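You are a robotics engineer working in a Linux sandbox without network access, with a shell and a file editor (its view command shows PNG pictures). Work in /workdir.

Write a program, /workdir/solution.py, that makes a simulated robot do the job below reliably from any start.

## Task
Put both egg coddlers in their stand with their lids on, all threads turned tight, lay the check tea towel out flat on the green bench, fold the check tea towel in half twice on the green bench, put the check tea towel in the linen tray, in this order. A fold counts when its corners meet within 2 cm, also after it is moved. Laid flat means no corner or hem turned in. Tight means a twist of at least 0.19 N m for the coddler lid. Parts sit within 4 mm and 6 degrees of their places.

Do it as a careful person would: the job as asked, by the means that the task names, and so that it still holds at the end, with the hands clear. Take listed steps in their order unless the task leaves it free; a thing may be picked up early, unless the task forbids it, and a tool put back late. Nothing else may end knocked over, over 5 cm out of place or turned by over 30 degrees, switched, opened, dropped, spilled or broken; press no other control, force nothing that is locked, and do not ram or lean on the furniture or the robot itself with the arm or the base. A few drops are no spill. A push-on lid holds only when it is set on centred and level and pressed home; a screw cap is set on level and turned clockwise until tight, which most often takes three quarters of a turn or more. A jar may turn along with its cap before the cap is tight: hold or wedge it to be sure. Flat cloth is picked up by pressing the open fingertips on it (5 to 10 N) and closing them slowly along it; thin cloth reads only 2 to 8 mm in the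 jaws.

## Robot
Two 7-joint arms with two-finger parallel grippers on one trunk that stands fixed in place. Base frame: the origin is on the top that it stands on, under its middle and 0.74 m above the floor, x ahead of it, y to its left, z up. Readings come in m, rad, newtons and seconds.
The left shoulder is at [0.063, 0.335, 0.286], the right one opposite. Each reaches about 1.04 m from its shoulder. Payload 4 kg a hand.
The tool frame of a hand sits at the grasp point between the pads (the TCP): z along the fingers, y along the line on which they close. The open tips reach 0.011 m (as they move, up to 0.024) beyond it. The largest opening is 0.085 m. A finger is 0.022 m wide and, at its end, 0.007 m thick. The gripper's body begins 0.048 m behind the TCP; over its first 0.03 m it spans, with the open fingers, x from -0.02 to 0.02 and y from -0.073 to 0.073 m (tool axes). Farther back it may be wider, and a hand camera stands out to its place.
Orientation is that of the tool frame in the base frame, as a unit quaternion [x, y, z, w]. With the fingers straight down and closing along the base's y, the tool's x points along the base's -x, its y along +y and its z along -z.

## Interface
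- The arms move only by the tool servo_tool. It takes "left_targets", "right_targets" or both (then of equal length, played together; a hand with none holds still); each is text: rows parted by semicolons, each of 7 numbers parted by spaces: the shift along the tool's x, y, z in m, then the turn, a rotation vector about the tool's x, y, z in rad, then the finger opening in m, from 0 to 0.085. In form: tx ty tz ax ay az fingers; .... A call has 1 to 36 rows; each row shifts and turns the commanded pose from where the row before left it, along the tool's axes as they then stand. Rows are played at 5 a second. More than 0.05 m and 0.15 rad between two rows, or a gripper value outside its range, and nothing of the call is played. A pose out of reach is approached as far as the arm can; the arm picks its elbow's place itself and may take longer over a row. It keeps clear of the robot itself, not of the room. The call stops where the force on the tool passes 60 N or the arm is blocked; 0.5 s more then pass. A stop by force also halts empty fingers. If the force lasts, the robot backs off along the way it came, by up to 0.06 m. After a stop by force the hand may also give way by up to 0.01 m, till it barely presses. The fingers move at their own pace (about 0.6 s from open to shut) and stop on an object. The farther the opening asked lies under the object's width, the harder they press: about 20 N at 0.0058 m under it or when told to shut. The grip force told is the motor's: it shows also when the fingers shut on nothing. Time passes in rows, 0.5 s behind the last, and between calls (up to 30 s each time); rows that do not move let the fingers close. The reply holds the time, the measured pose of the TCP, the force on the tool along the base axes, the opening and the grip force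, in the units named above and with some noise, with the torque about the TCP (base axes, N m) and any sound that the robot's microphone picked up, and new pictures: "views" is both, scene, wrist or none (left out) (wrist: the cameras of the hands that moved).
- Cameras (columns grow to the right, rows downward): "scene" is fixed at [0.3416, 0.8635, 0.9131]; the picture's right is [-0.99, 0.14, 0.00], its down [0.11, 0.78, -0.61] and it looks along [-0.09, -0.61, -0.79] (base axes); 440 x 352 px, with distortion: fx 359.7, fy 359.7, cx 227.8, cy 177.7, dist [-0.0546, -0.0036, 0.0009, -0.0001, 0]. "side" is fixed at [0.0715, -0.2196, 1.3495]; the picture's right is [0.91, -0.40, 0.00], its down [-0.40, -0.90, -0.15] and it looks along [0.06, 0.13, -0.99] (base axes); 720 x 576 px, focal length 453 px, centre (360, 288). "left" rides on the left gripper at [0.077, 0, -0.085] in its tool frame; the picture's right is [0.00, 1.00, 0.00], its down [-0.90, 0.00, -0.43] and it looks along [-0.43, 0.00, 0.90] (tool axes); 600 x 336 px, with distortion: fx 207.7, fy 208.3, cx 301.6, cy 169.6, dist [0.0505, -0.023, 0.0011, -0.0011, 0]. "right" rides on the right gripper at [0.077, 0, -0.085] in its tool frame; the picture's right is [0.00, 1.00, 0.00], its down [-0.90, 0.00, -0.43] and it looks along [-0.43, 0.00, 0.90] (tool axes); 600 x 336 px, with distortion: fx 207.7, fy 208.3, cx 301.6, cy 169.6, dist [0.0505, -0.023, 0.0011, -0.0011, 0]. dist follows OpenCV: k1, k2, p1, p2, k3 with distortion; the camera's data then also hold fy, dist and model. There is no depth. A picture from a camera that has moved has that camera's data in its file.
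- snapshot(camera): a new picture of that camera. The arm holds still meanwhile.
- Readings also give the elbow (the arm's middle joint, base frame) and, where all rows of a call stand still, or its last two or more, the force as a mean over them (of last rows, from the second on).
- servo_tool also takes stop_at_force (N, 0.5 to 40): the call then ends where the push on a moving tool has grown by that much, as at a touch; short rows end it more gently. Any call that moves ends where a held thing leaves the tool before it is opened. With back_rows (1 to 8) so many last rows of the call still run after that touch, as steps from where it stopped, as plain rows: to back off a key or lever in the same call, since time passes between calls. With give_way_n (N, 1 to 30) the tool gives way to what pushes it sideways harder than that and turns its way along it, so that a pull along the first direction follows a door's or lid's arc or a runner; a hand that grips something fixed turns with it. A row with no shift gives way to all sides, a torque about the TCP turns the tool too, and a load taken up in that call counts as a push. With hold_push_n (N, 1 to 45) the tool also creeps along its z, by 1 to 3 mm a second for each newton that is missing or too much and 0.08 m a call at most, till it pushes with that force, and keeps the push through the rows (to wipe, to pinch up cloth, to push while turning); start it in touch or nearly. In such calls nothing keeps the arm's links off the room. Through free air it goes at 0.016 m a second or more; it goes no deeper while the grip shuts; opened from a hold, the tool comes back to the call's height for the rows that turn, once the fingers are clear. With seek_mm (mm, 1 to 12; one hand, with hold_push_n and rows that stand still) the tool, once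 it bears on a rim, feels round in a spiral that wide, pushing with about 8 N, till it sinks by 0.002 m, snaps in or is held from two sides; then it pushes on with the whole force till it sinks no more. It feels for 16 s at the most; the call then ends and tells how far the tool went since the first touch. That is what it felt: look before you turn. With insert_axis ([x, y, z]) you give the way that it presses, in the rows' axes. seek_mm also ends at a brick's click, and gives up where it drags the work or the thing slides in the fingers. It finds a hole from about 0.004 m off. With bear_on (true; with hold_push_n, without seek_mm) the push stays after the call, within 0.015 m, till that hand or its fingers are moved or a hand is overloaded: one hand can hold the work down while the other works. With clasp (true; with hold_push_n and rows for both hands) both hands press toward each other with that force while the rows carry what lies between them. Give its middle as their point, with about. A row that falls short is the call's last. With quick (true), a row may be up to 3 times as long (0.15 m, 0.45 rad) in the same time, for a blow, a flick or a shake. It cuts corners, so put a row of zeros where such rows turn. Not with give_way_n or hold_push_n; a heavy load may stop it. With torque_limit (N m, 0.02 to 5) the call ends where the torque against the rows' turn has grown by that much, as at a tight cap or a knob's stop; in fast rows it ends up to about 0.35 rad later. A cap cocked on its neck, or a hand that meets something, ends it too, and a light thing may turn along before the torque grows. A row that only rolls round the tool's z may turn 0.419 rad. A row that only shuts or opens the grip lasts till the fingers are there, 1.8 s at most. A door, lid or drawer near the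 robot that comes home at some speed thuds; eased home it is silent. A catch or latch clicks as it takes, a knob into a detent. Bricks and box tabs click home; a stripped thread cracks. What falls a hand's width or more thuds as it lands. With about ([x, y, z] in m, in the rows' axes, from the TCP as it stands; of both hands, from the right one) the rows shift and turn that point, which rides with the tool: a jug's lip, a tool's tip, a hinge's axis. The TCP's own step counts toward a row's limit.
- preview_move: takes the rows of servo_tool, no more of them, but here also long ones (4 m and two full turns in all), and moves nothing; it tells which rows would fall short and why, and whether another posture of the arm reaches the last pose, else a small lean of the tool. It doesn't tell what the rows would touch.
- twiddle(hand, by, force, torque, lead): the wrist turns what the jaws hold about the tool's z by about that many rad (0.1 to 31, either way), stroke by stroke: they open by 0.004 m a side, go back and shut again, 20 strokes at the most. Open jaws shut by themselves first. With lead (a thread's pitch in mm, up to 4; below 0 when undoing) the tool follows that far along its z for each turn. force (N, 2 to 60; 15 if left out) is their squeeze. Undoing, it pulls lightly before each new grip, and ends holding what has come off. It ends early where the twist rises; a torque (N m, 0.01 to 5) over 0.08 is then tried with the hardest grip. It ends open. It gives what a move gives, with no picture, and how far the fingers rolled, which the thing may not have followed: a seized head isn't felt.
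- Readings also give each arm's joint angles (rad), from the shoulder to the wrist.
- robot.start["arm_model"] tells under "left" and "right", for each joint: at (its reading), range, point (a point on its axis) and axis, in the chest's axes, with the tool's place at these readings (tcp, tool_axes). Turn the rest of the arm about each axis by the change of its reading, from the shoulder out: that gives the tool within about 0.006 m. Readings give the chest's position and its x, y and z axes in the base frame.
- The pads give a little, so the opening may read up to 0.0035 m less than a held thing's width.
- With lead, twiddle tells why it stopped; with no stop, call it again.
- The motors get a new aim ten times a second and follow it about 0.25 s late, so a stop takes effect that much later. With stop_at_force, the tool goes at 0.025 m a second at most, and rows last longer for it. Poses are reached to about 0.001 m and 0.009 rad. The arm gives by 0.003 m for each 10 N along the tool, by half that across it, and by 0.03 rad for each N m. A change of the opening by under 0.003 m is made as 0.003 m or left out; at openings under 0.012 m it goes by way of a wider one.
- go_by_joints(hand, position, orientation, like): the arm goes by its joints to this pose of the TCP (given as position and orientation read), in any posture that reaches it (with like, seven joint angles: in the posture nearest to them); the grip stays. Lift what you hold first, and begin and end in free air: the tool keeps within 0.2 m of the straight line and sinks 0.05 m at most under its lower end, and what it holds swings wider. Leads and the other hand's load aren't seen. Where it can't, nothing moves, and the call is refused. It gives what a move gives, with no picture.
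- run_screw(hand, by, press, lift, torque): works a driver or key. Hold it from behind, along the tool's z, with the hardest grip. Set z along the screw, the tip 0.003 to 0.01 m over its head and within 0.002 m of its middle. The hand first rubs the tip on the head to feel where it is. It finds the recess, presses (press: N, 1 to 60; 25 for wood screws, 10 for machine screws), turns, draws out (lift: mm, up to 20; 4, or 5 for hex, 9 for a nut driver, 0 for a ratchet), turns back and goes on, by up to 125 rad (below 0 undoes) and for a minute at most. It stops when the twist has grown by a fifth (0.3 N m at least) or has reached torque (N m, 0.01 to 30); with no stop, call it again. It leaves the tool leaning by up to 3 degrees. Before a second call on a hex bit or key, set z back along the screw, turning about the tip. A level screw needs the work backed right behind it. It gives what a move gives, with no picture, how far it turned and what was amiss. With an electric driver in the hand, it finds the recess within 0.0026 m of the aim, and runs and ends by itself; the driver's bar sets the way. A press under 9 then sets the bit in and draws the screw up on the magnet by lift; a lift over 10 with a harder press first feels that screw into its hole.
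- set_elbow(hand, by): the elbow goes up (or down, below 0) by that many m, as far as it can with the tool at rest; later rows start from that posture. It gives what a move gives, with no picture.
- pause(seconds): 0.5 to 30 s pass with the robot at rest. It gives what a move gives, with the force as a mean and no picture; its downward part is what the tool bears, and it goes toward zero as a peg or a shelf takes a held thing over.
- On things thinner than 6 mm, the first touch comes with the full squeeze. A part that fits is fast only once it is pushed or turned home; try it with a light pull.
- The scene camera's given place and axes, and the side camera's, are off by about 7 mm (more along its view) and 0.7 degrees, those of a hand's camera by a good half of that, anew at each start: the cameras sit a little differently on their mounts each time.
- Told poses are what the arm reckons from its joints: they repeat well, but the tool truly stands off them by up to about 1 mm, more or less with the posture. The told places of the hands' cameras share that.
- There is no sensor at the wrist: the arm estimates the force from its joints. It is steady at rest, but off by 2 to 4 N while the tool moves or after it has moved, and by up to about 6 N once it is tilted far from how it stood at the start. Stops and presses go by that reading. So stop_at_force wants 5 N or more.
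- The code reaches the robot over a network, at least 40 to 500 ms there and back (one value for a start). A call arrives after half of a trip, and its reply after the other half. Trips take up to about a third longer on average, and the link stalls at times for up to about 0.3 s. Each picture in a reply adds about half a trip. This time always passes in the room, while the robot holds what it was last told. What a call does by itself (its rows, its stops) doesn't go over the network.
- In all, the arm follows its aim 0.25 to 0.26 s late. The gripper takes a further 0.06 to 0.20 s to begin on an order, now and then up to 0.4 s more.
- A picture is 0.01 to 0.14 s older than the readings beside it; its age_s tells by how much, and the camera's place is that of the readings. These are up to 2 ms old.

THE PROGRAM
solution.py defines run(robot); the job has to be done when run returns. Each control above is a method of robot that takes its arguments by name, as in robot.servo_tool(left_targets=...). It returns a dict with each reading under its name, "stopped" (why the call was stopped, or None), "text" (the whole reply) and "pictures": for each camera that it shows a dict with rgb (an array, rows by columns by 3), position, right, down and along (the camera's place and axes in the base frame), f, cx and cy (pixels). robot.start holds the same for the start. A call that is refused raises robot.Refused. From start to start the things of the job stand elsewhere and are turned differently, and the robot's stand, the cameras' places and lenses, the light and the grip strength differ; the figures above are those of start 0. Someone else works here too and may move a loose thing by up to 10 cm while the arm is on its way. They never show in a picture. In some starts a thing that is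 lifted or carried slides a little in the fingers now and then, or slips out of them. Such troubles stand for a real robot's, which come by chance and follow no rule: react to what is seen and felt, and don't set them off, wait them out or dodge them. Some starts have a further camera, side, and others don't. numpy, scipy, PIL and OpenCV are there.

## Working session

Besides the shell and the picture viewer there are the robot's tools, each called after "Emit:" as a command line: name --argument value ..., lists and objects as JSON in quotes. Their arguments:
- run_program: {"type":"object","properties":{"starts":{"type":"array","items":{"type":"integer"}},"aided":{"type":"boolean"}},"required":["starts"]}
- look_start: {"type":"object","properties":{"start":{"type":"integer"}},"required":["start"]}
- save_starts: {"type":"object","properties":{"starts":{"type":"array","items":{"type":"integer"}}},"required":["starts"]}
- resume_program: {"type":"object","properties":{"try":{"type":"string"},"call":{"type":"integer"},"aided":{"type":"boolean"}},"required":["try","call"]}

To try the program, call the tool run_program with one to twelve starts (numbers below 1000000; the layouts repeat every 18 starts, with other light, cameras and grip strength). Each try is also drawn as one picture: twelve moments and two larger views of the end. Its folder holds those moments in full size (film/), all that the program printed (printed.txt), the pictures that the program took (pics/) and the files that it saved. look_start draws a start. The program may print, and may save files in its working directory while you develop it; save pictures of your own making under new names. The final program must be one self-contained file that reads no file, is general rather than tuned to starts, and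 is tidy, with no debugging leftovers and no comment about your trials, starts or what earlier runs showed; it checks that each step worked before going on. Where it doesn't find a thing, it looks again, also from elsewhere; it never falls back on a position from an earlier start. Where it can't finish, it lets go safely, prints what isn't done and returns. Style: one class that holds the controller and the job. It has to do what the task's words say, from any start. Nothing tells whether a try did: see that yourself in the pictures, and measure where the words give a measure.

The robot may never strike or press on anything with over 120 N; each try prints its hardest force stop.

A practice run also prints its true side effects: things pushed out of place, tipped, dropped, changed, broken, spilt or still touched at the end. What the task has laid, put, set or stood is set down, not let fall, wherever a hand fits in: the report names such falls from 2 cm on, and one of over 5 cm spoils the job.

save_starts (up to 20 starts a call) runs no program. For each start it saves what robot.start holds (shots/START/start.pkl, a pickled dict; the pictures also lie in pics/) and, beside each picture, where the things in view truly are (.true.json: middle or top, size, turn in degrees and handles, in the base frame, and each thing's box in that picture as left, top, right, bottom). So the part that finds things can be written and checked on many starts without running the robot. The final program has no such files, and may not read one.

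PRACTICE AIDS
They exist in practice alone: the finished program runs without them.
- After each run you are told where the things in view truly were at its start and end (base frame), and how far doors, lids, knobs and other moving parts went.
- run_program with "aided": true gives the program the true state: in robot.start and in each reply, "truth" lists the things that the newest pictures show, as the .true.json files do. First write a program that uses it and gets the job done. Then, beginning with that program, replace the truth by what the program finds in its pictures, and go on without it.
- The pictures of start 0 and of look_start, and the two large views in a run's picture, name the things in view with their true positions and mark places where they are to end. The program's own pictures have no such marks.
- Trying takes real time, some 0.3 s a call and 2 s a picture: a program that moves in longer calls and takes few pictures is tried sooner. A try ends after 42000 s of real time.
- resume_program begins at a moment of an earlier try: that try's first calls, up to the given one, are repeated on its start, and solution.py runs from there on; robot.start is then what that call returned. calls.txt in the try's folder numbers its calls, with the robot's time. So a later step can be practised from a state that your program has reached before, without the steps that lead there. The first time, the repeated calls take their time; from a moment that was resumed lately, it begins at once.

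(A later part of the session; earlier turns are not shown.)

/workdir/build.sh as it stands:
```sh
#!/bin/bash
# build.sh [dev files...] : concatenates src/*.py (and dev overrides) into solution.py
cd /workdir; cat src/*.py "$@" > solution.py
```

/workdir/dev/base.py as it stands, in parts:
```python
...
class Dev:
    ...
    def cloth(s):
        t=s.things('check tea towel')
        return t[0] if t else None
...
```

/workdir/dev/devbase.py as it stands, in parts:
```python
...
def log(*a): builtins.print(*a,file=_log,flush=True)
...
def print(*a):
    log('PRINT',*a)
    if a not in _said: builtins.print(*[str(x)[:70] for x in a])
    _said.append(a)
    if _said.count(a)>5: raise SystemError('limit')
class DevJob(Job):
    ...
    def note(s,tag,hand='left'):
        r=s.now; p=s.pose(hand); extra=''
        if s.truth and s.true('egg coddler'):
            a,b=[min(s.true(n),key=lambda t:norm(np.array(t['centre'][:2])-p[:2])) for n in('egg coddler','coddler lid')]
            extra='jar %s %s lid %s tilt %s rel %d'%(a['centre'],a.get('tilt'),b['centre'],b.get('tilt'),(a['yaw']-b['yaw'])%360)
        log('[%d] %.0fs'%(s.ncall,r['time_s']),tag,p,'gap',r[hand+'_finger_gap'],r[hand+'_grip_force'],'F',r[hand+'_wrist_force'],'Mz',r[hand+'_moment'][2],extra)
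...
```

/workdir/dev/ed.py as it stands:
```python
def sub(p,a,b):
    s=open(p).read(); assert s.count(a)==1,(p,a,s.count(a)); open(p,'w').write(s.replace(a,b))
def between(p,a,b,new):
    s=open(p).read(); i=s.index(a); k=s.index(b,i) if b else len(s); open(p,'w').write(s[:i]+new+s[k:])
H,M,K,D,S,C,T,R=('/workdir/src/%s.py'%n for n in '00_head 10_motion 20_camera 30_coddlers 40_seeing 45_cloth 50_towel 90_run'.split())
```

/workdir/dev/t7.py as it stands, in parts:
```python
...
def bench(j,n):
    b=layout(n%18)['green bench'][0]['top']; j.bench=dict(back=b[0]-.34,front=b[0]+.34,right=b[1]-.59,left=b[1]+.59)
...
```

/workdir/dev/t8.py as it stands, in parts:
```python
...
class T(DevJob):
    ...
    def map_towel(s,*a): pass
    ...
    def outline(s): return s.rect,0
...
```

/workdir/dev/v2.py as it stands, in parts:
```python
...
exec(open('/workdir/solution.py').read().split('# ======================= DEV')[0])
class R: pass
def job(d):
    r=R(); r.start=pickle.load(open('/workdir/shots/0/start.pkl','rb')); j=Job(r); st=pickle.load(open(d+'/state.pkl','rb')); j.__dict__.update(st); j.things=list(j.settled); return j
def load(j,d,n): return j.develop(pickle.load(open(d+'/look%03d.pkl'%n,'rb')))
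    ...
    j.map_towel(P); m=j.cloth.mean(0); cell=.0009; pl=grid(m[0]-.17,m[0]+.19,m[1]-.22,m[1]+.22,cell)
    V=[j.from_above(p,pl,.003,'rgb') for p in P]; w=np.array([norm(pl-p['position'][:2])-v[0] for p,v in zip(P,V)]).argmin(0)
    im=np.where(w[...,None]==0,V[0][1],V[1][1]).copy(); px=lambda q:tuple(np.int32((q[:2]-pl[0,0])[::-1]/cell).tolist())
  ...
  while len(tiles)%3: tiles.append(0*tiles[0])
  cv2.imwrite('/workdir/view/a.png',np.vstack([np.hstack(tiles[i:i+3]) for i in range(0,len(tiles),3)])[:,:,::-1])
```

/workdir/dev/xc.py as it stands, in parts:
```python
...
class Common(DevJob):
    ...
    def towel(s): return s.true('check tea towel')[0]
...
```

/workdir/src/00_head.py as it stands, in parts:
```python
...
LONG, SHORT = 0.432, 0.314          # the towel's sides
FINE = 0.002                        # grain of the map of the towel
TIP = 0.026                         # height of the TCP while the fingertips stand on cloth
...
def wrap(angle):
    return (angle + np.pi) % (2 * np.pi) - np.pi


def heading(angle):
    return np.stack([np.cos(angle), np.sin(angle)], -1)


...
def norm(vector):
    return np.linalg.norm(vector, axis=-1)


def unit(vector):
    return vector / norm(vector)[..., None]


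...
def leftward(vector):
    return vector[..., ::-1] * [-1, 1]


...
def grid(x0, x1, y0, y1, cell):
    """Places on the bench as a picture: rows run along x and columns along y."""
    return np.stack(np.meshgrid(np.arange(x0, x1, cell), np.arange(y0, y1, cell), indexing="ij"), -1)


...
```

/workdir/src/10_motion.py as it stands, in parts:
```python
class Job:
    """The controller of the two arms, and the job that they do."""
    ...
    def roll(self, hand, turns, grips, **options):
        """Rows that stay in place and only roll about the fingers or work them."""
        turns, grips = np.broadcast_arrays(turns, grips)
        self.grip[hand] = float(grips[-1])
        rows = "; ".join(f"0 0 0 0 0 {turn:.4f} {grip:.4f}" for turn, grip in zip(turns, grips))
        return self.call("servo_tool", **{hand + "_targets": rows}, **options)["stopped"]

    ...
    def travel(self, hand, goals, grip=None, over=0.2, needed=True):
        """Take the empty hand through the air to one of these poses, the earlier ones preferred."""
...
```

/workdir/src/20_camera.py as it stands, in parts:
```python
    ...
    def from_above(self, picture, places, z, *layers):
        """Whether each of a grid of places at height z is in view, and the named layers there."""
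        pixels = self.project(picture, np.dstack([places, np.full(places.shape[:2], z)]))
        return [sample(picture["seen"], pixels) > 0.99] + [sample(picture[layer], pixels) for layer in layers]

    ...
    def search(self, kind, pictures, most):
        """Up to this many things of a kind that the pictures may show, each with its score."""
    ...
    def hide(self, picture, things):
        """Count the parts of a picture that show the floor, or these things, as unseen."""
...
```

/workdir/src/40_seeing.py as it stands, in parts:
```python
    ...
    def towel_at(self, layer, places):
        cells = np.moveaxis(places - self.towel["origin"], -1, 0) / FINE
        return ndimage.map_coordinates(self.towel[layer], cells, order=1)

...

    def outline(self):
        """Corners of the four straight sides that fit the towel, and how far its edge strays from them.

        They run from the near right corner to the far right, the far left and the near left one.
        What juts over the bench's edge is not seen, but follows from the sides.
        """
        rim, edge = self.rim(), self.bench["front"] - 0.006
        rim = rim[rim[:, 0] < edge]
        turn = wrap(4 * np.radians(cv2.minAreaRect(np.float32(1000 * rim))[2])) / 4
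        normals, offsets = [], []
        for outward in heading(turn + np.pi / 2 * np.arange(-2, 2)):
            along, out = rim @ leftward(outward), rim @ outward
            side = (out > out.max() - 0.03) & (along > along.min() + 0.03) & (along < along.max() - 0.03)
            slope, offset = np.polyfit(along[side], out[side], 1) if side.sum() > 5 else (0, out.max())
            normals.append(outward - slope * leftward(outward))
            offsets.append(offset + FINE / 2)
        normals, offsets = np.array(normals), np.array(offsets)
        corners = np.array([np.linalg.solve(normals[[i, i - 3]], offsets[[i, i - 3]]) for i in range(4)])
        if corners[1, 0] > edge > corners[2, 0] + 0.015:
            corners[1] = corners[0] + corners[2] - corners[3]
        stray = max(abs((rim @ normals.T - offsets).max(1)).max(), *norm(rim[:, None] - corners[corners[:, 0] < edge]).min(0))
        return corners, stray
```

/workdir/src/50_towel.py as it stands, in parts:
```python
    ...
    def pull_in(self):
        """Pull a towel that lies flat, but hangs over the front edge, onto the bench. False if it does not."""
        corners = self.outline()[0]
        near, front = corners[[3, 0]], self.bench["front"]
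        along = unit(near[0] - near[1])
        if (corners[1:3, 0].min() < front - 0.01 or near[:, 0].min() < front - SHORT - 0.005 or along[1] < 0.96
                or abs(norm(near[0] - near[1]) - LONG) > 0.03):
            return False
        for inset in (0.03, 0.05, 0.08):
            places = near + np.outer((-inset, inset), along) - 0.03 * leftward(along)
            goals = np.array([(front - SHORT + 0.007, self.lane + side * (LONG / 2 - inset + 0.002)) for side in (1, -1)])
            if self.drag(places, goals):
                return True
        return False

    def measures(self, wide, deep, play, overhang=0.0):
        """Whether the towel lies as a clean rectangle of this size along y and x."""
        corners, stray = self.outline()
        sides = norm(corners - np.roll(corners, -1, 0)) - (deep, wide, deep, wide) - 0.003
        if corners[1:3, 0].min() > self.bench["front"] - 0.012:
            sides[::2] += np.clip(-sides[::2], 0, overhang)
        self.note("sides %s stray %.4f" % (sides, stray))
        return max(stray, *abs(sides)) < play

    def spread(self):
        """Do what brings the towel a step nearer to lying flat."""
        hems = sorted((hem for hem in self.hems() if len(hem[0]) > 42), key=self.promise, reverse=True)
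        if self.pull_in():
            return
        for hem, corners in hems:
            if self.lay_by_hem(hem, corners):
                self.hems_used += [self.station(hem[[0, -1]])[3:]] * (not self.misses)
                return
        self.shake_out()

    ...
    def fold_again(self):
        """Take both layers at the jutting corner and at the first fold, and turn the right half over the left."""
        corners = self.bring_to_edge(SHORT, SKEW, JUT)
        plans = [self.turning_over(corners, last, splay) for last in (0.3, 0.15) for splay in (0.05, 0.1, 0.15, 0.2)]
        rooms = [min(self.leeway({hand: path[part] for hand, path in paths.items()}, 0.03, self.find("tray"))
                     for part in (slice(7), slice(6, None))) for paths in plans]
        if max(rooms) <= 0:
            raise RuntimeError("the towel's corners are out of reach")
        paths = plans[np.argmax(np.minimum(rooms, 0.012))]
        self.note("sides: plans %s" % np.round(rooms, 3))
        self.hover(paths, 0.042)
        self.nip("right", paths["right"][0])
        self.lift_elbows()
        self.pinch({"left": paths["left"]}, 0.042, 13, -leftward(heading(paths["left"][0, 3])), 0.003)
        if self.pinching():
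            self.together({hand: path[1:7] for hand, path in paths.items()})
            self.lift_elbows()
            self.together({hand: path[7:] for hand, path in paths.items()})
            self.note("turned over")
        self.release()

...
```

```bash
cd /workdir; cat > dev/t10.py <<'E'
"""fold-1 views: side angles against the truth"""
import sys,glob,re,json
sys.argv,A=sys.argv[:1],sys.argv[1:]; __name__='x'
exec(open('/workdir/dev/v2.py').read())
def sides(s):
    rim, edge = s.rim(), s.bench["front"] - 0.006
    rim = rim[rim[:, 0] < edge]
    turn = wrap(4 * np.radians(cv2.minAreaRect(np.float32(1000 * rim))[2])) / 4
    out_=[]
    for outward in heading(turn + np.pi / 2 * np.arange(-2, 2)):
        along, out = rim @ leftward(outward), rim @ outward
        side = (out > out.max() - 0.03) & (along > along.min() + 0.03) & (along < along.max() - 0.03)
        slope, offset = np.polyfit(along[side], out[side], 1)
        out_.append(turn-slope)
    return np.array(out_)
for d in sorted(sum((glob.glob('/workdir/runs/%s_start*'%r) for r in A),[])):
    txt=open(d+'/log.txt').read()
    for m in re.finditer('ACT fold1',txt):
        v=re.search(r'VIEW pics (\d+) (\[\[.*?\]\]) open (\S+)',txt[m.end():])
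        if not v or not .45<float(v[3])<.55: continue
        j=job(d); n=int(v[1]); P=[load(j,d,k) for k in (n-1,n)]
        for p in P: j.hide(p,j.settled)
        j.map_towel(P); a=sides(j)
        xx, xy, yy = (ndimage.gaussian_filter(j.towel["warm"], 1.5, order) for order in ((2, 0), (1, 1), (0, 2)))
        inner = ndimage.binary_erosion(j.towel["cloth"], iterations=8); w=np.angle(-(inner * (xx - yy + 2j * xy) ** 2).sum()*-1)/4
        c=np.array(json.loads(v[2]),float); o=np.argsort(-c[:,1]); R=np.array([[.952,.305],[-.305,.952]])
        cs,st=j.outline()
        builtins_print=print
        print(d[-3:],n,'true L',np.int32(R@(c[o[0],:2]-c[o[1],:2])),'R',np.int32(R@(c[o[2],:2]-c[o[3],:2])),'| near,right,far,left - weave (x216)',np.int32(np.round(216*(a-w))),'div %.0f'%(216*(a[3]-a[1])),'depth %.0f wide %.0f'%(1000*norm(cs[2]-cs[3]),1000*norm(cs[0]-cs[3])))
E
python3 dev/t10.py 036 037
```

```text
200 52 true L [0 4] R [-4  1] | near,right,far,left - weave (x216) [ 4  1  6 -2] div -3 depth 218 wide 318Traceback (most recent call last):
  File "/workdir/dev/t10.py", line 21, in <module>
    j=job(d); n=int(v[1]); P=[load(j,d,k) for k in (n-1,n)]
  File "<string>", line 6, in job
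TypeError: 'numpy.ndarray' object is not callable
```

```bash
cd /workdir; sed -i 's/class R: pass/class Rob: pass/; s/r=R(); r.start/r=Rob(); r.start/' dev/v2.py; python3 dev/t10.py 036 037 | sed 's/| near,right,far,left - weave (x216)/|/'
```

```text
200 52 true L [0 4] R [-4  1] | [ 4  1  6 -2] div -3 depth 218 wide 318
202 49 true L [0 3] R [6 1] | [ 2  1  2 -1] div -3 depth 220 wide 319
203 52 true L [2 3] R [0 4] | [ 0 -4  0  1] div 5 depth 217 wide 313
205 50 true L [-3  4] R [-3  2] | [ 3  3  5 -2] div -4 depth 218 wide 321
206 52 true L [7 3] R [-2  0] | [ 5 -1  4  4] div 5 depth 221 wide 319
206 83 true L [0 6] R [3 6] | [-1 -5 -3  0] div 5 depth 219 wide 317
206 98 true L [-1  5] R [ 4 11] | [-6 -8  3  2] div 10 depth 214 wide 312
209 51 true L [3 6] R [16  7] | [ 0 -3  2  0] div 3 depth 219 wide 319
214 61 true L [5 0] R [10 -2] | [ 3 -3  6 -4] div -1 depth 217 wide 319
215 56 true L [-4  4] R [2 1] | [-1  4  5  1] div -3 depth 217 wide 318
216 43 true L [-7  2] R [-7  3] | [4 2 1 0] div -1 depth 220 wide 317
216 57 true L [-3  2] R [3 0] | [ 2 -1 -1 -4] div -3 depth 220 wide 318
217 55 true L [-6 22] R [13 21] | [20  3 15 17] div 14 depth 218 wide 316
219 54 true L [-2  5] R [-4  2] | [ 2  3  2 -2] div -5 depth 217 wide 323
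222 61 true L [1 3] R [13  2] | [ 2 -4  0  0] div 3 depth 218 wide 320
223 44 true L [-11  18] R [ 4 20] | [-11 -24  -1   0] div 23 depth 213 wide 316
223 60 true L [0 6] R [0 0] | [ 6 -2  9  0] div 3 depth 217 wide 321
225 62 true L [2 0] R [5 4] | [ 6 -4  0 -8] div -4 depth 221 wide 319
226 48 true L [-2  5] R [4 5] | [ 5 -8  5 -4] div 4 depth 218 wide 320
227 79 true L [-2  0] R [ 6 -1] | [ 0 -3  2 -4] div -1 depth 219 wide 318
229 67 true L [-5 11] R [ 6 10] | [ 9 -4  3  8] div 11 depth 222 wide 319
230 57 true L [-3  8] R [-9  7] | [4 2 4 3] div 1 depth 217 wide 318
231 55 true L [-17  22] R [ 6 25] | [-21 -27   3   4] div 31 depth 204 wide 314
233 58 true L [1 6] R [4 5] | [ -3 -13   8   8] div 21 depth 214 wide 306
```

```bash
cd /workdir; cat > dev/v4.py <<'E'
"""v4.py RUN.. : close views of the open corner after fold 2"""
import sys,glob,re,json,itertools
sys.argv,A=sys.argv[:1],sys.argv[1:]; __name__='x'
exec(open('/workdir/dev/v2.py').read())
tiles=[]
for d in sorted(sum((glob.glob('/workdir/runs/%s_start*'%r) for r in A),[])):
    txt=open(d+'/log.txt').read()
    for m in re.finditer('turned over',txt):
        v=re.search(r'VIEW pics (\d+) (\[\[.*?\]\]) open (\S+).*\n(.*)\n(.*)',txt[m.end():])
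        j=job(d); n=int(v[1]); P=[load(j,d,k) for k in (n-1,n)]; c=np.array(json.loads(v[2]))/1000
        j.map_towel(P); mid=j.cloth.mean(0); cell=.0008; pl=grid(mid[0]-.15,mid[0]+.15,mid[1]-.14,mid[1]+.14,cell)
        V=[j.from_above(p,pl,.005,'rgb') for p in P]; w=np.array([norm(pl-p['position'][:2])-v_[0] for p,v_ in zip(P,V)]).argmin(0)
        im=np.where(w[...,None]==0,V[0][1],V[1][1]).copy(); px=lambda q:tuple(np.int32((q[:2]-pl[0,0])[::-1]/cell).tolist())
        for q in c: cv2.circle(im,px(q),3,(255,0,255),-1)
        o,stray=j.outline(); cv2.polylines(im,[np.int32([px(q) for q in o])],True,(0,0,255),1)
        im=im[::-1,::-1].copy(); cv2.putText(im,'%s true %.0f stray %.0f'%(d[-3:],1000*max(norm(a-b) for a in c for b in c),1000*stray),(5,18),0,.6,(255,255,0),2); tiles.append(im[:374,:349])
while len(tiles)%4: tiles.append(0*tiles[0])
cv2.imwrite('/workdir/view/a.png',np.vstack([np.hstack(tiles[i:i+4]) for i in range(0,len(tiles),4)])[:,:,::-1])
E
python3 dev/v4.py 037 036
```

```text
(no output)
```

View /workdir/view/a.png

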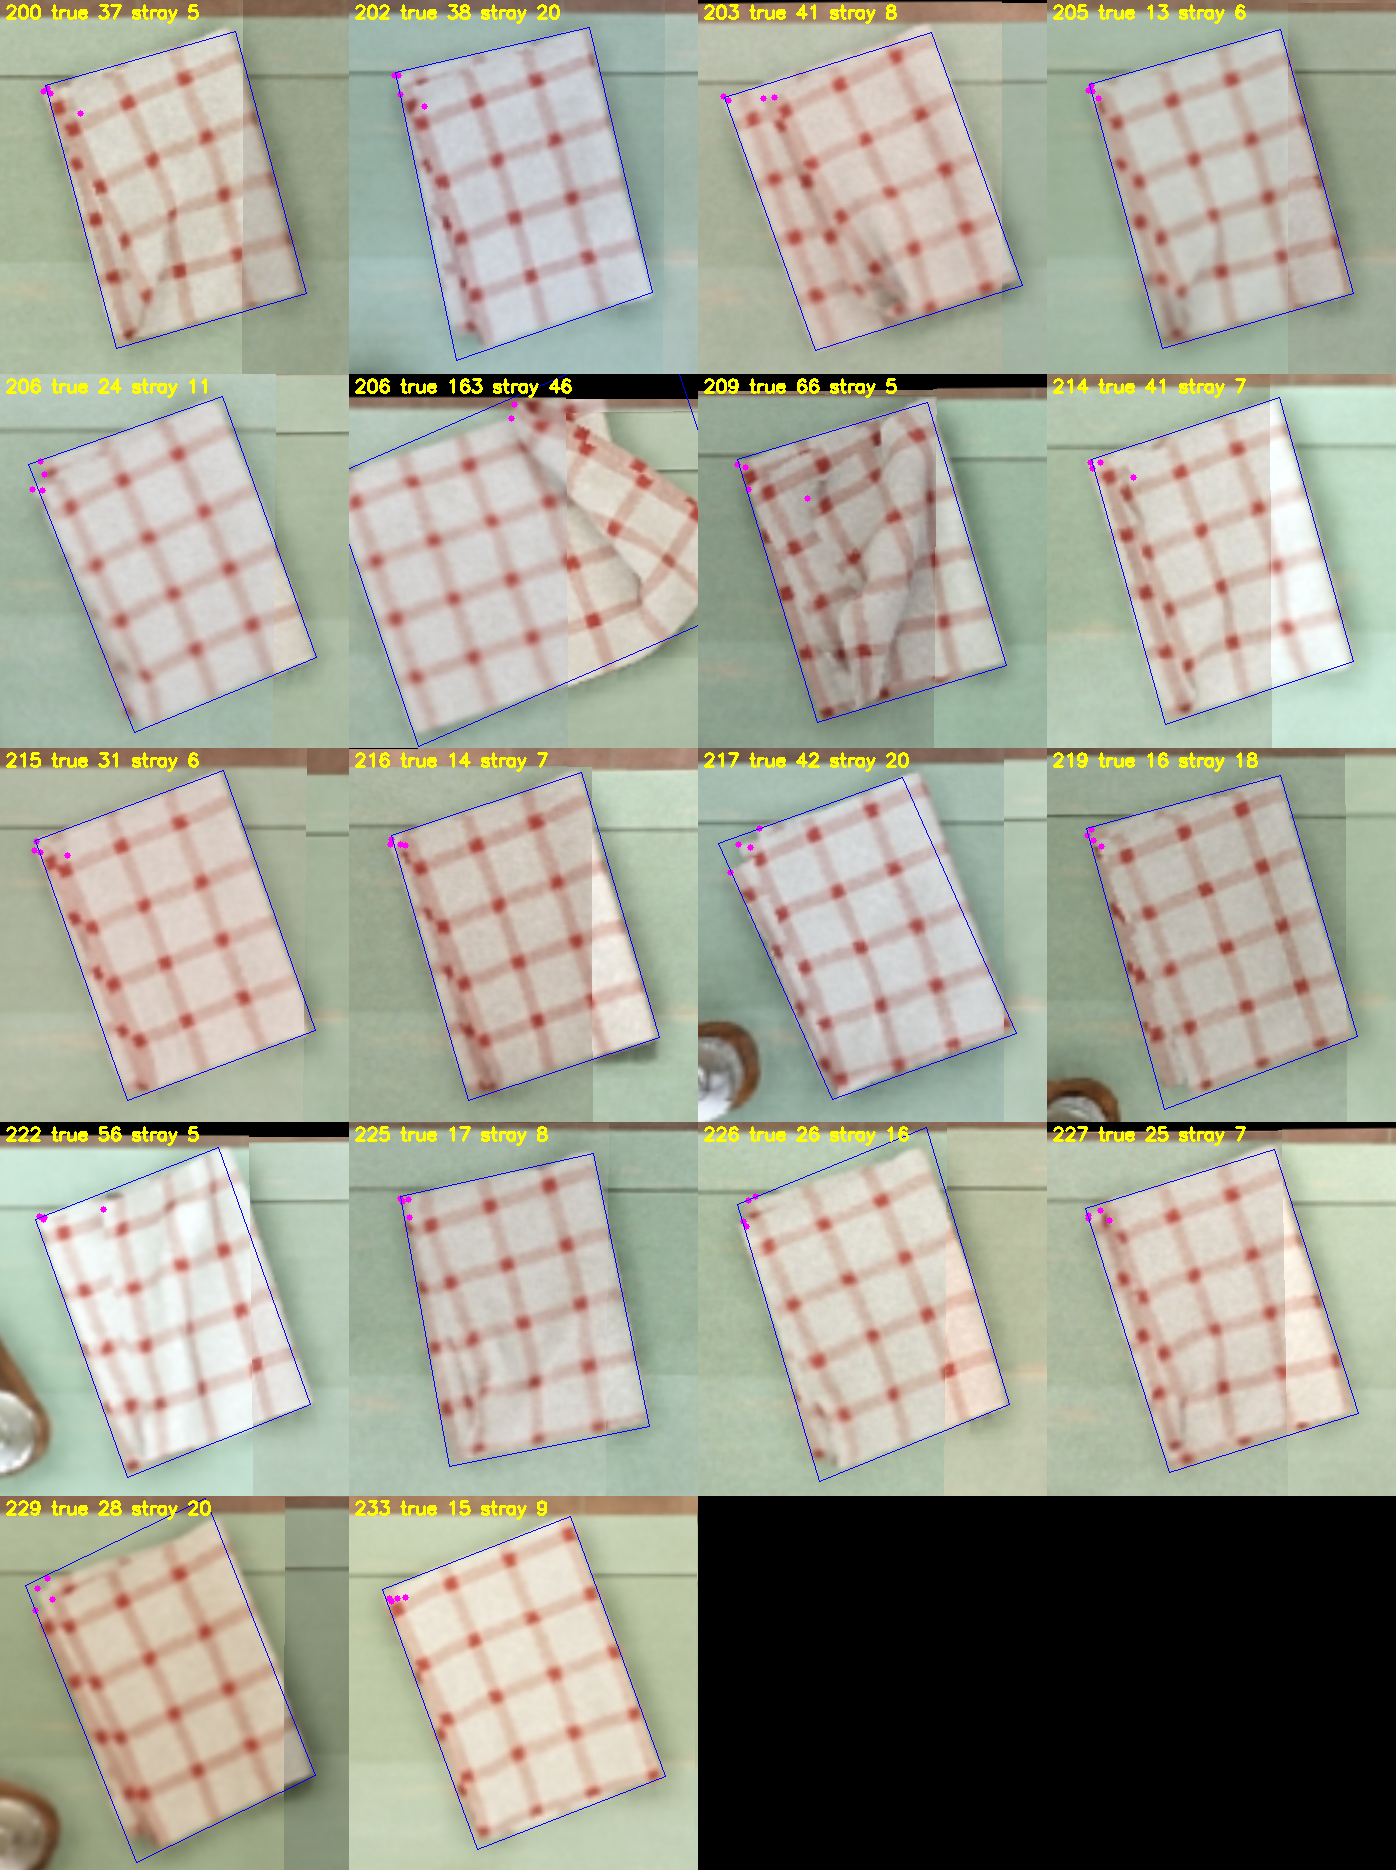

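```bash
cd /workdir; cat > dev/t11.py <<'E'
"""fold-2 verification by the pattern's phase"""
import sys,glob,re,json
sys.argv,A=sys.argv[:1],sys.argv[1:]; __name__='x'
exec(open('/workdir/dev/v2.py').read())
def checks(s,corner,ways,PITCH=0.048):
    spots=grid(0.025,LONG/2-0.03,0.025,SHORT/2-0.015,FINE).reshape(-1,2)
    red=s.towel_at('warm',corner+spots@ways); red=(red-red.mean())/red.std()
    turns=np.linspace(-.15,.15,31)
    coords=spots@np.array([heading(turns),leftward(heading(turns))]).transpose(1,2,0)
    waves=(red[:,None]*np.exp(2j*np.pi*coords/PITCH)).mean(1); best=np.argmax(abs(waves).sum(1))
    return np.angle(waves[best])/2/np.pi*PITCH,abs(waves[best]),turns[best]
def at(j,d,n,z=.002):
    P=[load(j,d,k) for k in (n-1,n)]
    for p in P: j.hide(p,j.settled)
    j.map_towel(P,z); return j.outline()
def frame(c,i):
    a,b=c[i-1]-c[i],c[(i+1)%4]-c[i]
    if norm(a)<norm(b): a,b=b,a
    a=unit(a); return np.array([a,leftward(a)*np.sign(leftward(a)@b)])
VW=r'VIEW pics (\d+) (\[\[.*?\]\])'
for d in sorted(sum((glob.glob('/workdir/runs/%s_start*'%r) for r in A),[])):
    txt=open(d+'/log.txt').read()
    for m in re.finditer('turned over',txt):
        f1=txt.rindex('ACT fold1',0,m.start()); v0=re.findall(VW,txt[:f1])[-1]; v1=re.findall(VW,txt[:m.start()])[-1]; v2=re.findall(VW,txt[m.end():])[0]
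        g=re.search(r'pressed \[(.*?)\] .*?\] \[(.*?)\]',txt[f1:]); i=1 if float(g[1].split()[0])<float(g[2].split()[0]) else 3
        j=job(d); c0=at(j,d,int(v0[0]))[0]; T0,T1,T2=(np.array(json.loads(v[1]))/1000 for v in (v0,v1,v2))
        idx=[np.argmin(norm(T0[:,:2]-c)) for c in c0]; L4,L1,L2,L3=(idx[k] for k in ((1,0,3,2) if i==1 else (3,2,1,0)))
        m0,a0,t0=checks(j,c0[i],frame(c0,i))
        c1=at(j,d,int(v1[0]))[0]; c2,st=at(j,d,int(v2[0]),.005); W=frame(c1,2); W=np.array([unit(c1[3]-c1[2]),leftward(unit(c1[3]-c1[2]))])
        if W[1]@(c1[1]-c1[2])<0: W[1]*=-1
        m2,a2,t2=checks(j,c1[2],W); est=wrap((m2-m0)/.048*2*np.pi)/2/np.pi*48
        f=lambda v:'%3.0f,%3.0f'%tuple(v); tr=lambda k:f(1000*W@(T2[k,:2]-T2[L1,:2]))
        print(d[-3:],'L2',tr(L2),'L3',tr(L3),'L4',tr(L4),'| L4-c1',f(1000*W@(T2[L4,:2]-c1[2])),'est',f(est),'| L1-c1',f(1000*W@(T2[L1,:2]-c1[2])),'union-c1',f(1000*W@(c2[2]-c1[2])),'amp',a0.round(2),a2.round(2),'turn %.2f'%t2,'z',np.int32(1000*T2[[L1,L2,L3,L4],2]),'=> %.0f'%(1000*max(norm(a-b) for a in T2 for b in T2)))
E
python3 dev/t11.py 036 037
```

```text
200 L2  -1,  3 L3   3,  4 L4  26, 23 | L4-c1  33, 25 est  10, 18 | L1-c1   7,  2 union-c1   4,  4 amp [0.38 0.36] [0.34 0.34] turn 0.05 z [ 3  5 10 18] => 37
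202 L2   1,  3 L3  16,  1 L4  31, 16 | L4-c1  37, 23 est -24,  7 | L1-c1   6,  7 union-c1   4,  9 amp [0.34 0.36] [0.35 0.36] turn 0.03 z [ 1  3 11 16] => 38
203 L2  -4, -3 L3   8, 27 L4  10, 36 | L4-c1  20, 40 est -19,-19 | L1-c1  10,  5 union-c1   8,  3 amp [0.35 0.36] [0.33 0.31] turn 0.15 z [1 2 5 7] => 41
205 L2  -3,  3 L3   2,  3 L4   9,  6 | L4-c1  16, 11 est   9, 14 | L1-c1   7,  5 union-c1   4,  7 amp [0.38 0.39] [0.37 0.36] turn 0.01 z [1 3 5 6] => 13
206 L2 -10,  1 L3   8,-14 L4  11, -7 | L4-c1  27,  3 est  21,  6 | L1-c1  16,  9 union-c1   5,  0 amp [0.38 0.39] [0.36 0.38] turn 0.05 z [1 2 1 8] => 24
206 L2  -2, -5 L3  -2,152 L4 -12,157 | L4-c1  -9,162 est  10,  9 | L1-c1   3,  5 union-c1  -2,  1 amp [0.33 0.35] [0.38 0.37] turn 0.00 z [ 1  5 34 21] => 163
209 L2  -4, -5 L3  18, -3 L4  39, 40 | L4-c1  48, 55 est   8,  6 | L1-c1   9, 15 union-c1   2, 11 amp [0.35 0.37] [0.17 0.16] turn 0.05 z [ 1  3  4 25] => 66
214 L2  -5, -0 L3  -3,  7 L4  16, 30 | L4-c1  26, 36 est   8, 20 | L1-c1  10,  6 union-c1   3,  7 amp [0.36 0.38] [0.36 0.37] turn 0.03 z [ 1  3  4 21] => 41
215 L2  -6,  4 L3   3,  4 L4  12, 25 | L4-c1  22, 22 est  13,  8 | L1-c1  10, -2 union-c1   4,  1 amp [0.35 0.36] [0.35 0.37] turn 0.07 z [ 1  1 11 16] => 31
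216 L2  -4,  2 L3   2,  8 L4   4, 11 | L4-c1  16,  8 est  10,  8 | L1-c1  12, -3 union-c1   6, -1 amp [0.37 0.37] [0.36 0.36] turn 0.06 z [1 2 5 9] => 14
217 L2  -7, 20 L3  19,-13 L4   5,  9 | L4-c1  19,  9 est  17,  1 | L1-c1  14,  0 union-c1   9,-14 amp [0.35 0.37] [0.36 0.36] turn 0.06 z [ 1 13  9  8] => 42
219 L2  -4,  4 L3   5,  4 L4  12,  8 | L4-c1  21,  8 est  19,  4 | L1-c1  10, -0 union-c1   5,  1 amp [0.36 0.37] [0.36 0.36] turn 0.06 z [1 3 4 6] => 16
222 L2  -2, -3 L3   2, -2 L4  10, 46 | L4-c1  14, 56 est  -5,-11 | L1-c1   5,  9 union-c1   4,  2 amp [0.33 0.35] [0.33 0.18] turn -0.09 z [ 1  2  7 25] => 56
225 L2  -2, -0 L3   0,  5 L4  14,  2 | L4-c1  24,  9 est  15,  9 | L1-c1  10,  7 union-c1   7,  6 amp [0.36 0.37] [0.36 0.35] turn 0.00 z [1 2 5 7] => 17
226 L2   1, -7 L3  16,-15 L4  21,-14 | L4-c1  24,  1 est  20, -5 | L1-c1   3, 15 union-c1   5, -1 amp [0.36 0.38] [0.35 0.37] turn 0.11 z [1 1 7 9] => 26
227 L2  -2,  1 L3  -3, 11 L4   7, 16 | L4-c1  18, 16 est   2, 18 | L1-c1  11,  1 union-c1   4,  1 amp [0.36 0.37] [0.34 0.35] turn 0.02 z [ 1  2 15 19] => 25
229 L2  -5, 10 L3  17, -7 L4  12,  9 | L4-c1  22,  8 est  21, -2 | L1-c1  10, -1 union-c1   6, -9 amp [0.35 0.37] [0.37 0.38] turn 0.11 z [1 2 2 9] => 28
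233 L2  -1, -6 L3  -4,-13 L4  -1,-11 | L4-c1  10, -5 est   2, -7 | L1-c1  11,  6 union-c1  -1, -8 amp [0.36 0.37] [0.37 0.34] turn 0.01 z [ 1  5  7 10] => 15
```

```bash
cd /workdir
cat > dev/f0.py <<'E'
"""flat states accepted: true corners against a fitted rectangle"""
import re,glob,sys,json,numpy as np
for d in sorted(sum((glob.glob('/workdir/runs/%s_start*'%r) for r in sys.argv[1:]),[])):
    txt=open(d+'/log.txt').read(); F=re.findall(r"'front': np.float64\(([\d.]+)",txt)
    for m in re.finditer('ACT fold1',txt):
        v=re.findall(r'VIEW pics (\d+) (\[\[.*?\]\]) open (\S+) top (\S+)\n.*stray (\S+)',txt[:m.start()])[-1]; c=np.array(json.loads(v[1]),float)
        s=np.linalg.norm(c[:,:2]-np.roll(c,-1,0)[:,:2],axis=1); dg=np.linalg.norm(c[:2,:2]-c[2:,:2],axis=1)
        print(d[-3:],v[0],v[2],v[3],'sides',s.round(),'diag',dg.round(),'z',c[:,2],'far x',np.sort(c[:,0])[2:],'F',F[-1][:5],'stray',v[4])
E
python3 dev/f0.py 037
```

```text
216 41 1.0 0.005 sides [315. 434. 317. 432.] diag [536. 536.] z [2. 1. 3. 1.] far x [557. 564.] F 0.577 stray 0.0091
216 55 0.99 0.006 sides [317. 432. 314. 433.] diag [535. 536.] z [2. 1. 1. 1.] far x [558. 560.] F 0.577 stray 0.0068
217 53 1.0 0.017 sides [312. 435. 313. 429.] diag [530. 537.] z [17.  1.  1.  3.] far x [500. 510.] F 0.525 stray 0.0088
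219 52 1.0 0.013 sides [317. 429. 316. 436.] diag [533. 538.] z [ 1.  9. 13.  1.] far x [510. 513.] F 0.525 stray 0.0060
222 59 1.0 0.014 sides [314. 431. 314. 431.] diag [534. 533.] z [14.  1.  2.  2.] far x [554. 567.] F 0.577 stray 0.0066
223 42 0.99 0.007 sides [316. 436. 316. 431.] diag [538. 535.] z [1. 2. 1. 1.] far x [561. 561.] F 0.577 stray 0.0075
223 58 0.99 0.01 sides [318. 428. 315. 435.] diag [536. 534.] z [1. 1. 5. 1.] far x [558. 559.] F 0.577 stray 0.0072
225 52 1.0 0.006 sides [315. 433. 315. 428.] diag [532. 535.] z [1. 1. 1. 1.] far x [560. 560.] F 0.577 stray 0.0064
225 60 1.0 0.006 sides [315. 434. 316. 427.] diag [534. 533.] z [1. 1. 1. 1.] far x [559. 560.] F 0.577 stray 0.0081
226 46 0.99 0.01 sides [314. 426. 316. 429.] diag [530. 532.] z [1. 1. 1. 1.] far x [558. 561.] F 0.573 stray 0.0085
227 77 1.0 0.011 sides [313. 427. 315. 433.] diag [535. 530.] z [ 1. 11.  1.  1.] far x [556. 562.] F 0.577 stray 0.0068
229 55 0.97 0.013 sides [310. 427. 309. 430.] diag [526. 531.] z [4. 3. 1. 1.] far x [537. 540.] F 0.573 stray 0.0093
229 65 0.99 0.007 sides [316. 433. 317. 430.] diag [535. 536.] z [1. 1. 3. 1.] far x [553. 560.] F 0.573 stray 0.0087
230 43 1.0 0.006 sides [314. 432. 315. 432.] diag [536. 533.] z [4. 1. 1. 1.] far x [461. 465.] F 0.477 stray 0.0070
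230 55 0.99 0.007 sides [314. 428. 316. 430.] diag [538. 527.] z [1. 1. 5. 7.] far x [461. 467.] F 0.477 stray 0.0065
231 53 0.99 0.008 sides [312. 429. 316. 432.] diag [531. 534.] z [2. 1. 1. 1.] far x [556. 559.] F 0.573 stray 0.0072
233 56 0.98 0.008 sides [311. 429. 315. 429.] diag [534. 528.] z [8. 1. 1. 1.] far x [504. 509.] F 0.525 stray 0.0054
```

```bash
cd /workdir; python3 - <<'E'
exec(open('/workdir/dev/ed.py').read())
between(S,"    def outline(self):",None,'''    def outline(self):
        """Corners of the four straight sides that fit the towel: near right, far right, far left and near left.

        What juts over the bench's edge is not seen, but follows from the sides.
        """
        rim, edge = self.rim(), self.bench["front"] - 0.006
        rim = rim[rim[:, 0] < edge]
        turn = wrap(4 * np.radians(cv2.minAreaRect(np.float32(1000 * rim))[2])) / 4
        normals, offsets = [], []
        for outward in heading(turn + np.pi / 2 * np.arange(-2, 2)):
            along, out = rim @ leftward(outward), rim @ outward
            side = (out > out.max() - 0.03) & (along > along.min() + 0.03) & (along < along.max() - 0.03)
            slope, offset = np.polyfit(along[side], out[side], 1) if side.sum() > 5 else (0, out.max())
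            normals.append(outward - slope * leftward(outward))
            offsets.append(offset + FINE / 2)
        normals, offsets = np.array(normals), np.array(offsets)
        corners = np.array([np.linalg.solve(normals[[i, i - 3]], offsets[[i, i - 3]]) for i in range(4)])
        if corners[1, 0] > edge > corners[2, 0] + 0.015:
            corners[1] = corners[0] + norm(corners[2] - corners[3]) * unit(corners[1] - corners[0])
        return corners

    def measures(self, wide, deep, play, overhang=0.0, splay=1.0):
        """Whether the towel lies as a clean rectangle of this size along y and x. A fold's ends may be blunt."""
        corners, rim, edge = self.outline(), self.rim(), self.bench["front"] - 0.006
        sides, rim = np.roll(corners, -1, 0) - corners, rim[rim[:, 0] < edge]
        excess = norm(sides) - (deep, wide, deep, wide) - 0.003
        if corners[1:3, 0].min() > edge - 0.006:
            excess[::2] += np.clip(-excess[::2], 0, overhang)
        stray = abs(((rim[:, None] - corners) * leftward(unit(sides))).sum(-1).min(1)).max()
        blunt = norm(rim[:, None] - corners).min(0) * (corners[:, 0] < edge) * ((0.6, 1, 1, 0.6) if self.folds else 1)
        self.note("sides %s stray %.4f" % (excess, max(stray, *blunt)))
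        return max(stray, *blunt, *abs(excess)) < play and abs(excess[1] - excess[3]) < splay

    def checks(self):
        """The pattern by the towel's right side: how far in its lines lie, its turn against that side, its strength."""
        near, far = self.outline()[:2]
        spots = grid(0.045, LONG / 2 - 0.02, 0.015, SHORT / 2 - 0.03, FINE).reshape(-1, 2)
        red = self.towel_at("warm", far + spots @ np.array([unit(near - far), leftward(unit(far - near))]))
        turns = np.linspace(-0.15, 0.15, 61)
        axes = np.stack([heading(turns), leftward(heading(turns))], -1)
        waves = (red - red.mean()) / red.std() @ np.exp(2j * np.pi / PITCH * spots @ axes) / len(red)
        best = np.argmax(abs(waves).sum(1))
        return np.angle(waves[best, 1]) * PITCH / (2 * np.pi), turns[best], abs(waves[best]).min()
''')
sub(H,"FINE = 0.002 ","PITCH = 0.048                       # size of its checks\nFINE = 0.002 ")
between(T,"    def measures(self","    def spread(self","")
s=open(T).read().replace("self.outline()[0]","self.outline()"); open(T,'w').write(s)
E
./build.sh dev/devbase.py; cat > dev/t11.py <<'E'
"""fold-2 verification by the pattern's phase"""
import sys,glob,re,json
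sys.argv,A=sys.argv[:1],sys.argv[1:]; __name__='x'
exec(open('/workdir/dev/v2.py').read())
Job.note=lambda s,t:setattr(s,'said',t)
def at(j,d,n,z=.002):
    P=[load(j,d,k) for k in (n-1,n)]
    for p in P: j.hide(p,j.settled)
    j.map_towel(P,z); return j.outline()
VW=r'VIEW pics (\d+) (\[\[.*?\]\])'
for d in sorted(sum((glob.glob('/workdir/runs/%s_start*'%r) for r in A),[])):
    txt=open(d+'/log.txt').read()
    for m in re.finditer('turned over',txt):
        f1=txt.rindex('ACT fold1',0,m.start()); v0=re.findall(VW,txt[:f1])[-1]; v1=re.findall(VW,txt[:m.start()])[-1]; v2=re.findall(VW,txt[m.end():])[0]
        g=re.search(r'pressed \[(.*?)\] .*?\] \[(.*?)\]',txt[f1:]); i=1 if float(g[1].split()[0])<float(g[2].split()[0]) else 3
        j=job(d); j.folds=1; T0,T1,T2=(np.array(json.loads(v[1]))/1000 for v in (v0,v1,v2)); mid=T0.mean(0)
        idx=[np.argmax((T0-mid)[:,:2]@s) for s in((-1,-1),(1,-1),(1,1),(-1,1))]; L4,L1,L2,L3=(idx[k] for k in ((1,0,3,2) if i==1 else (3,2,1,0)))
        c1=at(j,d,int(v1[0])); p1,t1,a1=j.checks(); ok1=j.measures(SHORT,LONG/2,.012,0,.008); c2=at(j,d,int(v2[0])); p2,t2,a2=j.checks(); ok2=j.measures(SHORT/2,LONG/2,.02,.06)
        W=np.array([unit(c1[2]-c1[3]),leftward(unit(c1[2]-c1[3]))])
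        over=2*wrap((p1+p2-SHORT/2)/PITCH*2*np.pi)/2/np.pi*PITCH
        f=lambda v:'%3.0f,%3.0f'%tuple(v); tr=lambda k:f(1000*W@(T2[k,:2]-T2[L1,:2]))
        print(d[-3:],int(ok1),int(ok2),'L2',tr(L2),'L3',tr(L3),'L4',tr(L4),'| top-bottom',f(1000*W@(T2[[L3,L4],:2].mean(0)-T2[[L1,L2],:2].mean(0))),'est',f((314*t2,1000*over)),'amp %.2f %.2f'%(a1,a2),'t1 %.3f'%t1,'z',np.int32(1000*T2[[L1,L2,L3,L4],2]),'=> %.0f'%(1000*max(norm(a-b) for a in T2 for b in T2)))
E
python3 dev/t11.py 036 037
```

```text
200 1 1 L2   1, -3 L3  -3, -4 L4 -26,-23 | top-bottom -15,-12 est -13,-18 amp 0.33 0.33 t1 0.010 z [ 3  5 10 18] => 37
202 1 1 L2  -1, -3 L3 -16, -1 L4 -31,-16 | top-bottom -23, -7 est -19, -5 amp 0.32 0.35 t1 0.005 z [ 1  3 11 16] => 38
203 1 1 L2   4,  3 L3  -8,-27 L4 -10,-36 | top-bottom -11,-33 est -35,-28 amp 0.32 0.32 t1 -0.020 z [1 2 5 7] => 41
205 1 1 L2   3, -3 L3  -2, -3 L4  -9, -6 | top-bottom  -7, -3 est  -3,-17 amp 0.32 0.37 t1 0.010 z [1 3 5 6] => 13
206 1 1 L2  10, -1 L3  -8, 14 L4 -11,  7 | top-bottom -15, 11 est -19, 21 amp 0.33 0.37 t1 0.000 z [1 2 1 8] => 24
206 1 0 L2   2,  5 L3   2,-152 L4  12,-157 | top-bottom   6,-157 est  42, 21 amp 0.31 0.09 t1 -0.035 z [ 1  5 34 21] => 163
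209 1 1 L2   4,  5 L3 -18,  3 L4 -39,-40 | top-bottom -30,-21 est -28, 43 amp 0.35 0.18 t1 -0.025 z [ 1  3  4 25] => 66
214 1 1 L2   5,  0 L3   3, -7 L4 -16,-30 | top-bottom  -9,-19 est  -8,-23 amp 0.32 0.34 t1 -0.010 z [ 1  3  4 21] => 41
215 1 1 L2   6, -4 L3  -3, -4 L4 -12,-25 | top-bottom -11,-12 est  -5,-18 amp 0.33 0.36 t1 0.005 z [ 1  1 11 16] => 31
216 1 1 L2   4, -2 L3  -2, -8 L4  -4,-11 | top-bottom  -5, -8 est  -9,-19 amp 0.33 0.36 t1 -0.005 z [1 2 5 9] => 14
217 0 0 L2   7,-20 L3 -19, 13 L4  -5, -9 | top-bottom -16, 12 est  -5,-22 amp 0.32 0.37 t1 0.025 z [ 1 13  9  8] => 42
219 1 1 L2   4, -4 L3  -5, -4 L4 -12, -8 | top-bottom -10, -4 est -17,-14 amp 0.34 0.35 t1 0.015 z [1 3 4 6] => 16
222 1 1 L2   2,  3 L3  -2,  2 L4 -10,-46 | top-bottom  -7,-24 est  -2,-37 amp 0.32 0.16 t1 -0.010 z [ 1  2  7 25] => 56
225 1 1 L2   2,  0 L3  -0, -5 L4 -14, -2 | top-bottom  -8, -4 est -11, -0 amp 0.33 0.34 t1 -0.025 z [1 2 5 7] => 17
226 1 1 L2  -1,  7 L3 -16, 15 L4 -21, 14 | top-bottom -18, 11 est -25, 29 amp 0.33 0.36 t1 -0.025 z [1 1 7 9] => 26
227 1 1 L2   2, -1 L3   3,-11 L4  -7,-16 | top-bottom  -3,-13 est  11,-25 amp 0.32 0.35 t1 -0.015 z [ 1  2 15 19] => 25
229 0 1 L2   5,-10 L3 -17,  7 L4 -12, -9 | top-bottom -17,  4 est -27,  1 amp 0.33 0.36 t1 0.005 z [1 2 2 9] => 28
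233 0 1 L2   1,  6 L3   4, 13 L4   1, 11 | top-bottom   2,  9 est  -5,  9 amp 0.32 0.34 t1 0.000 z [ 1  5  7 10] => 15
```

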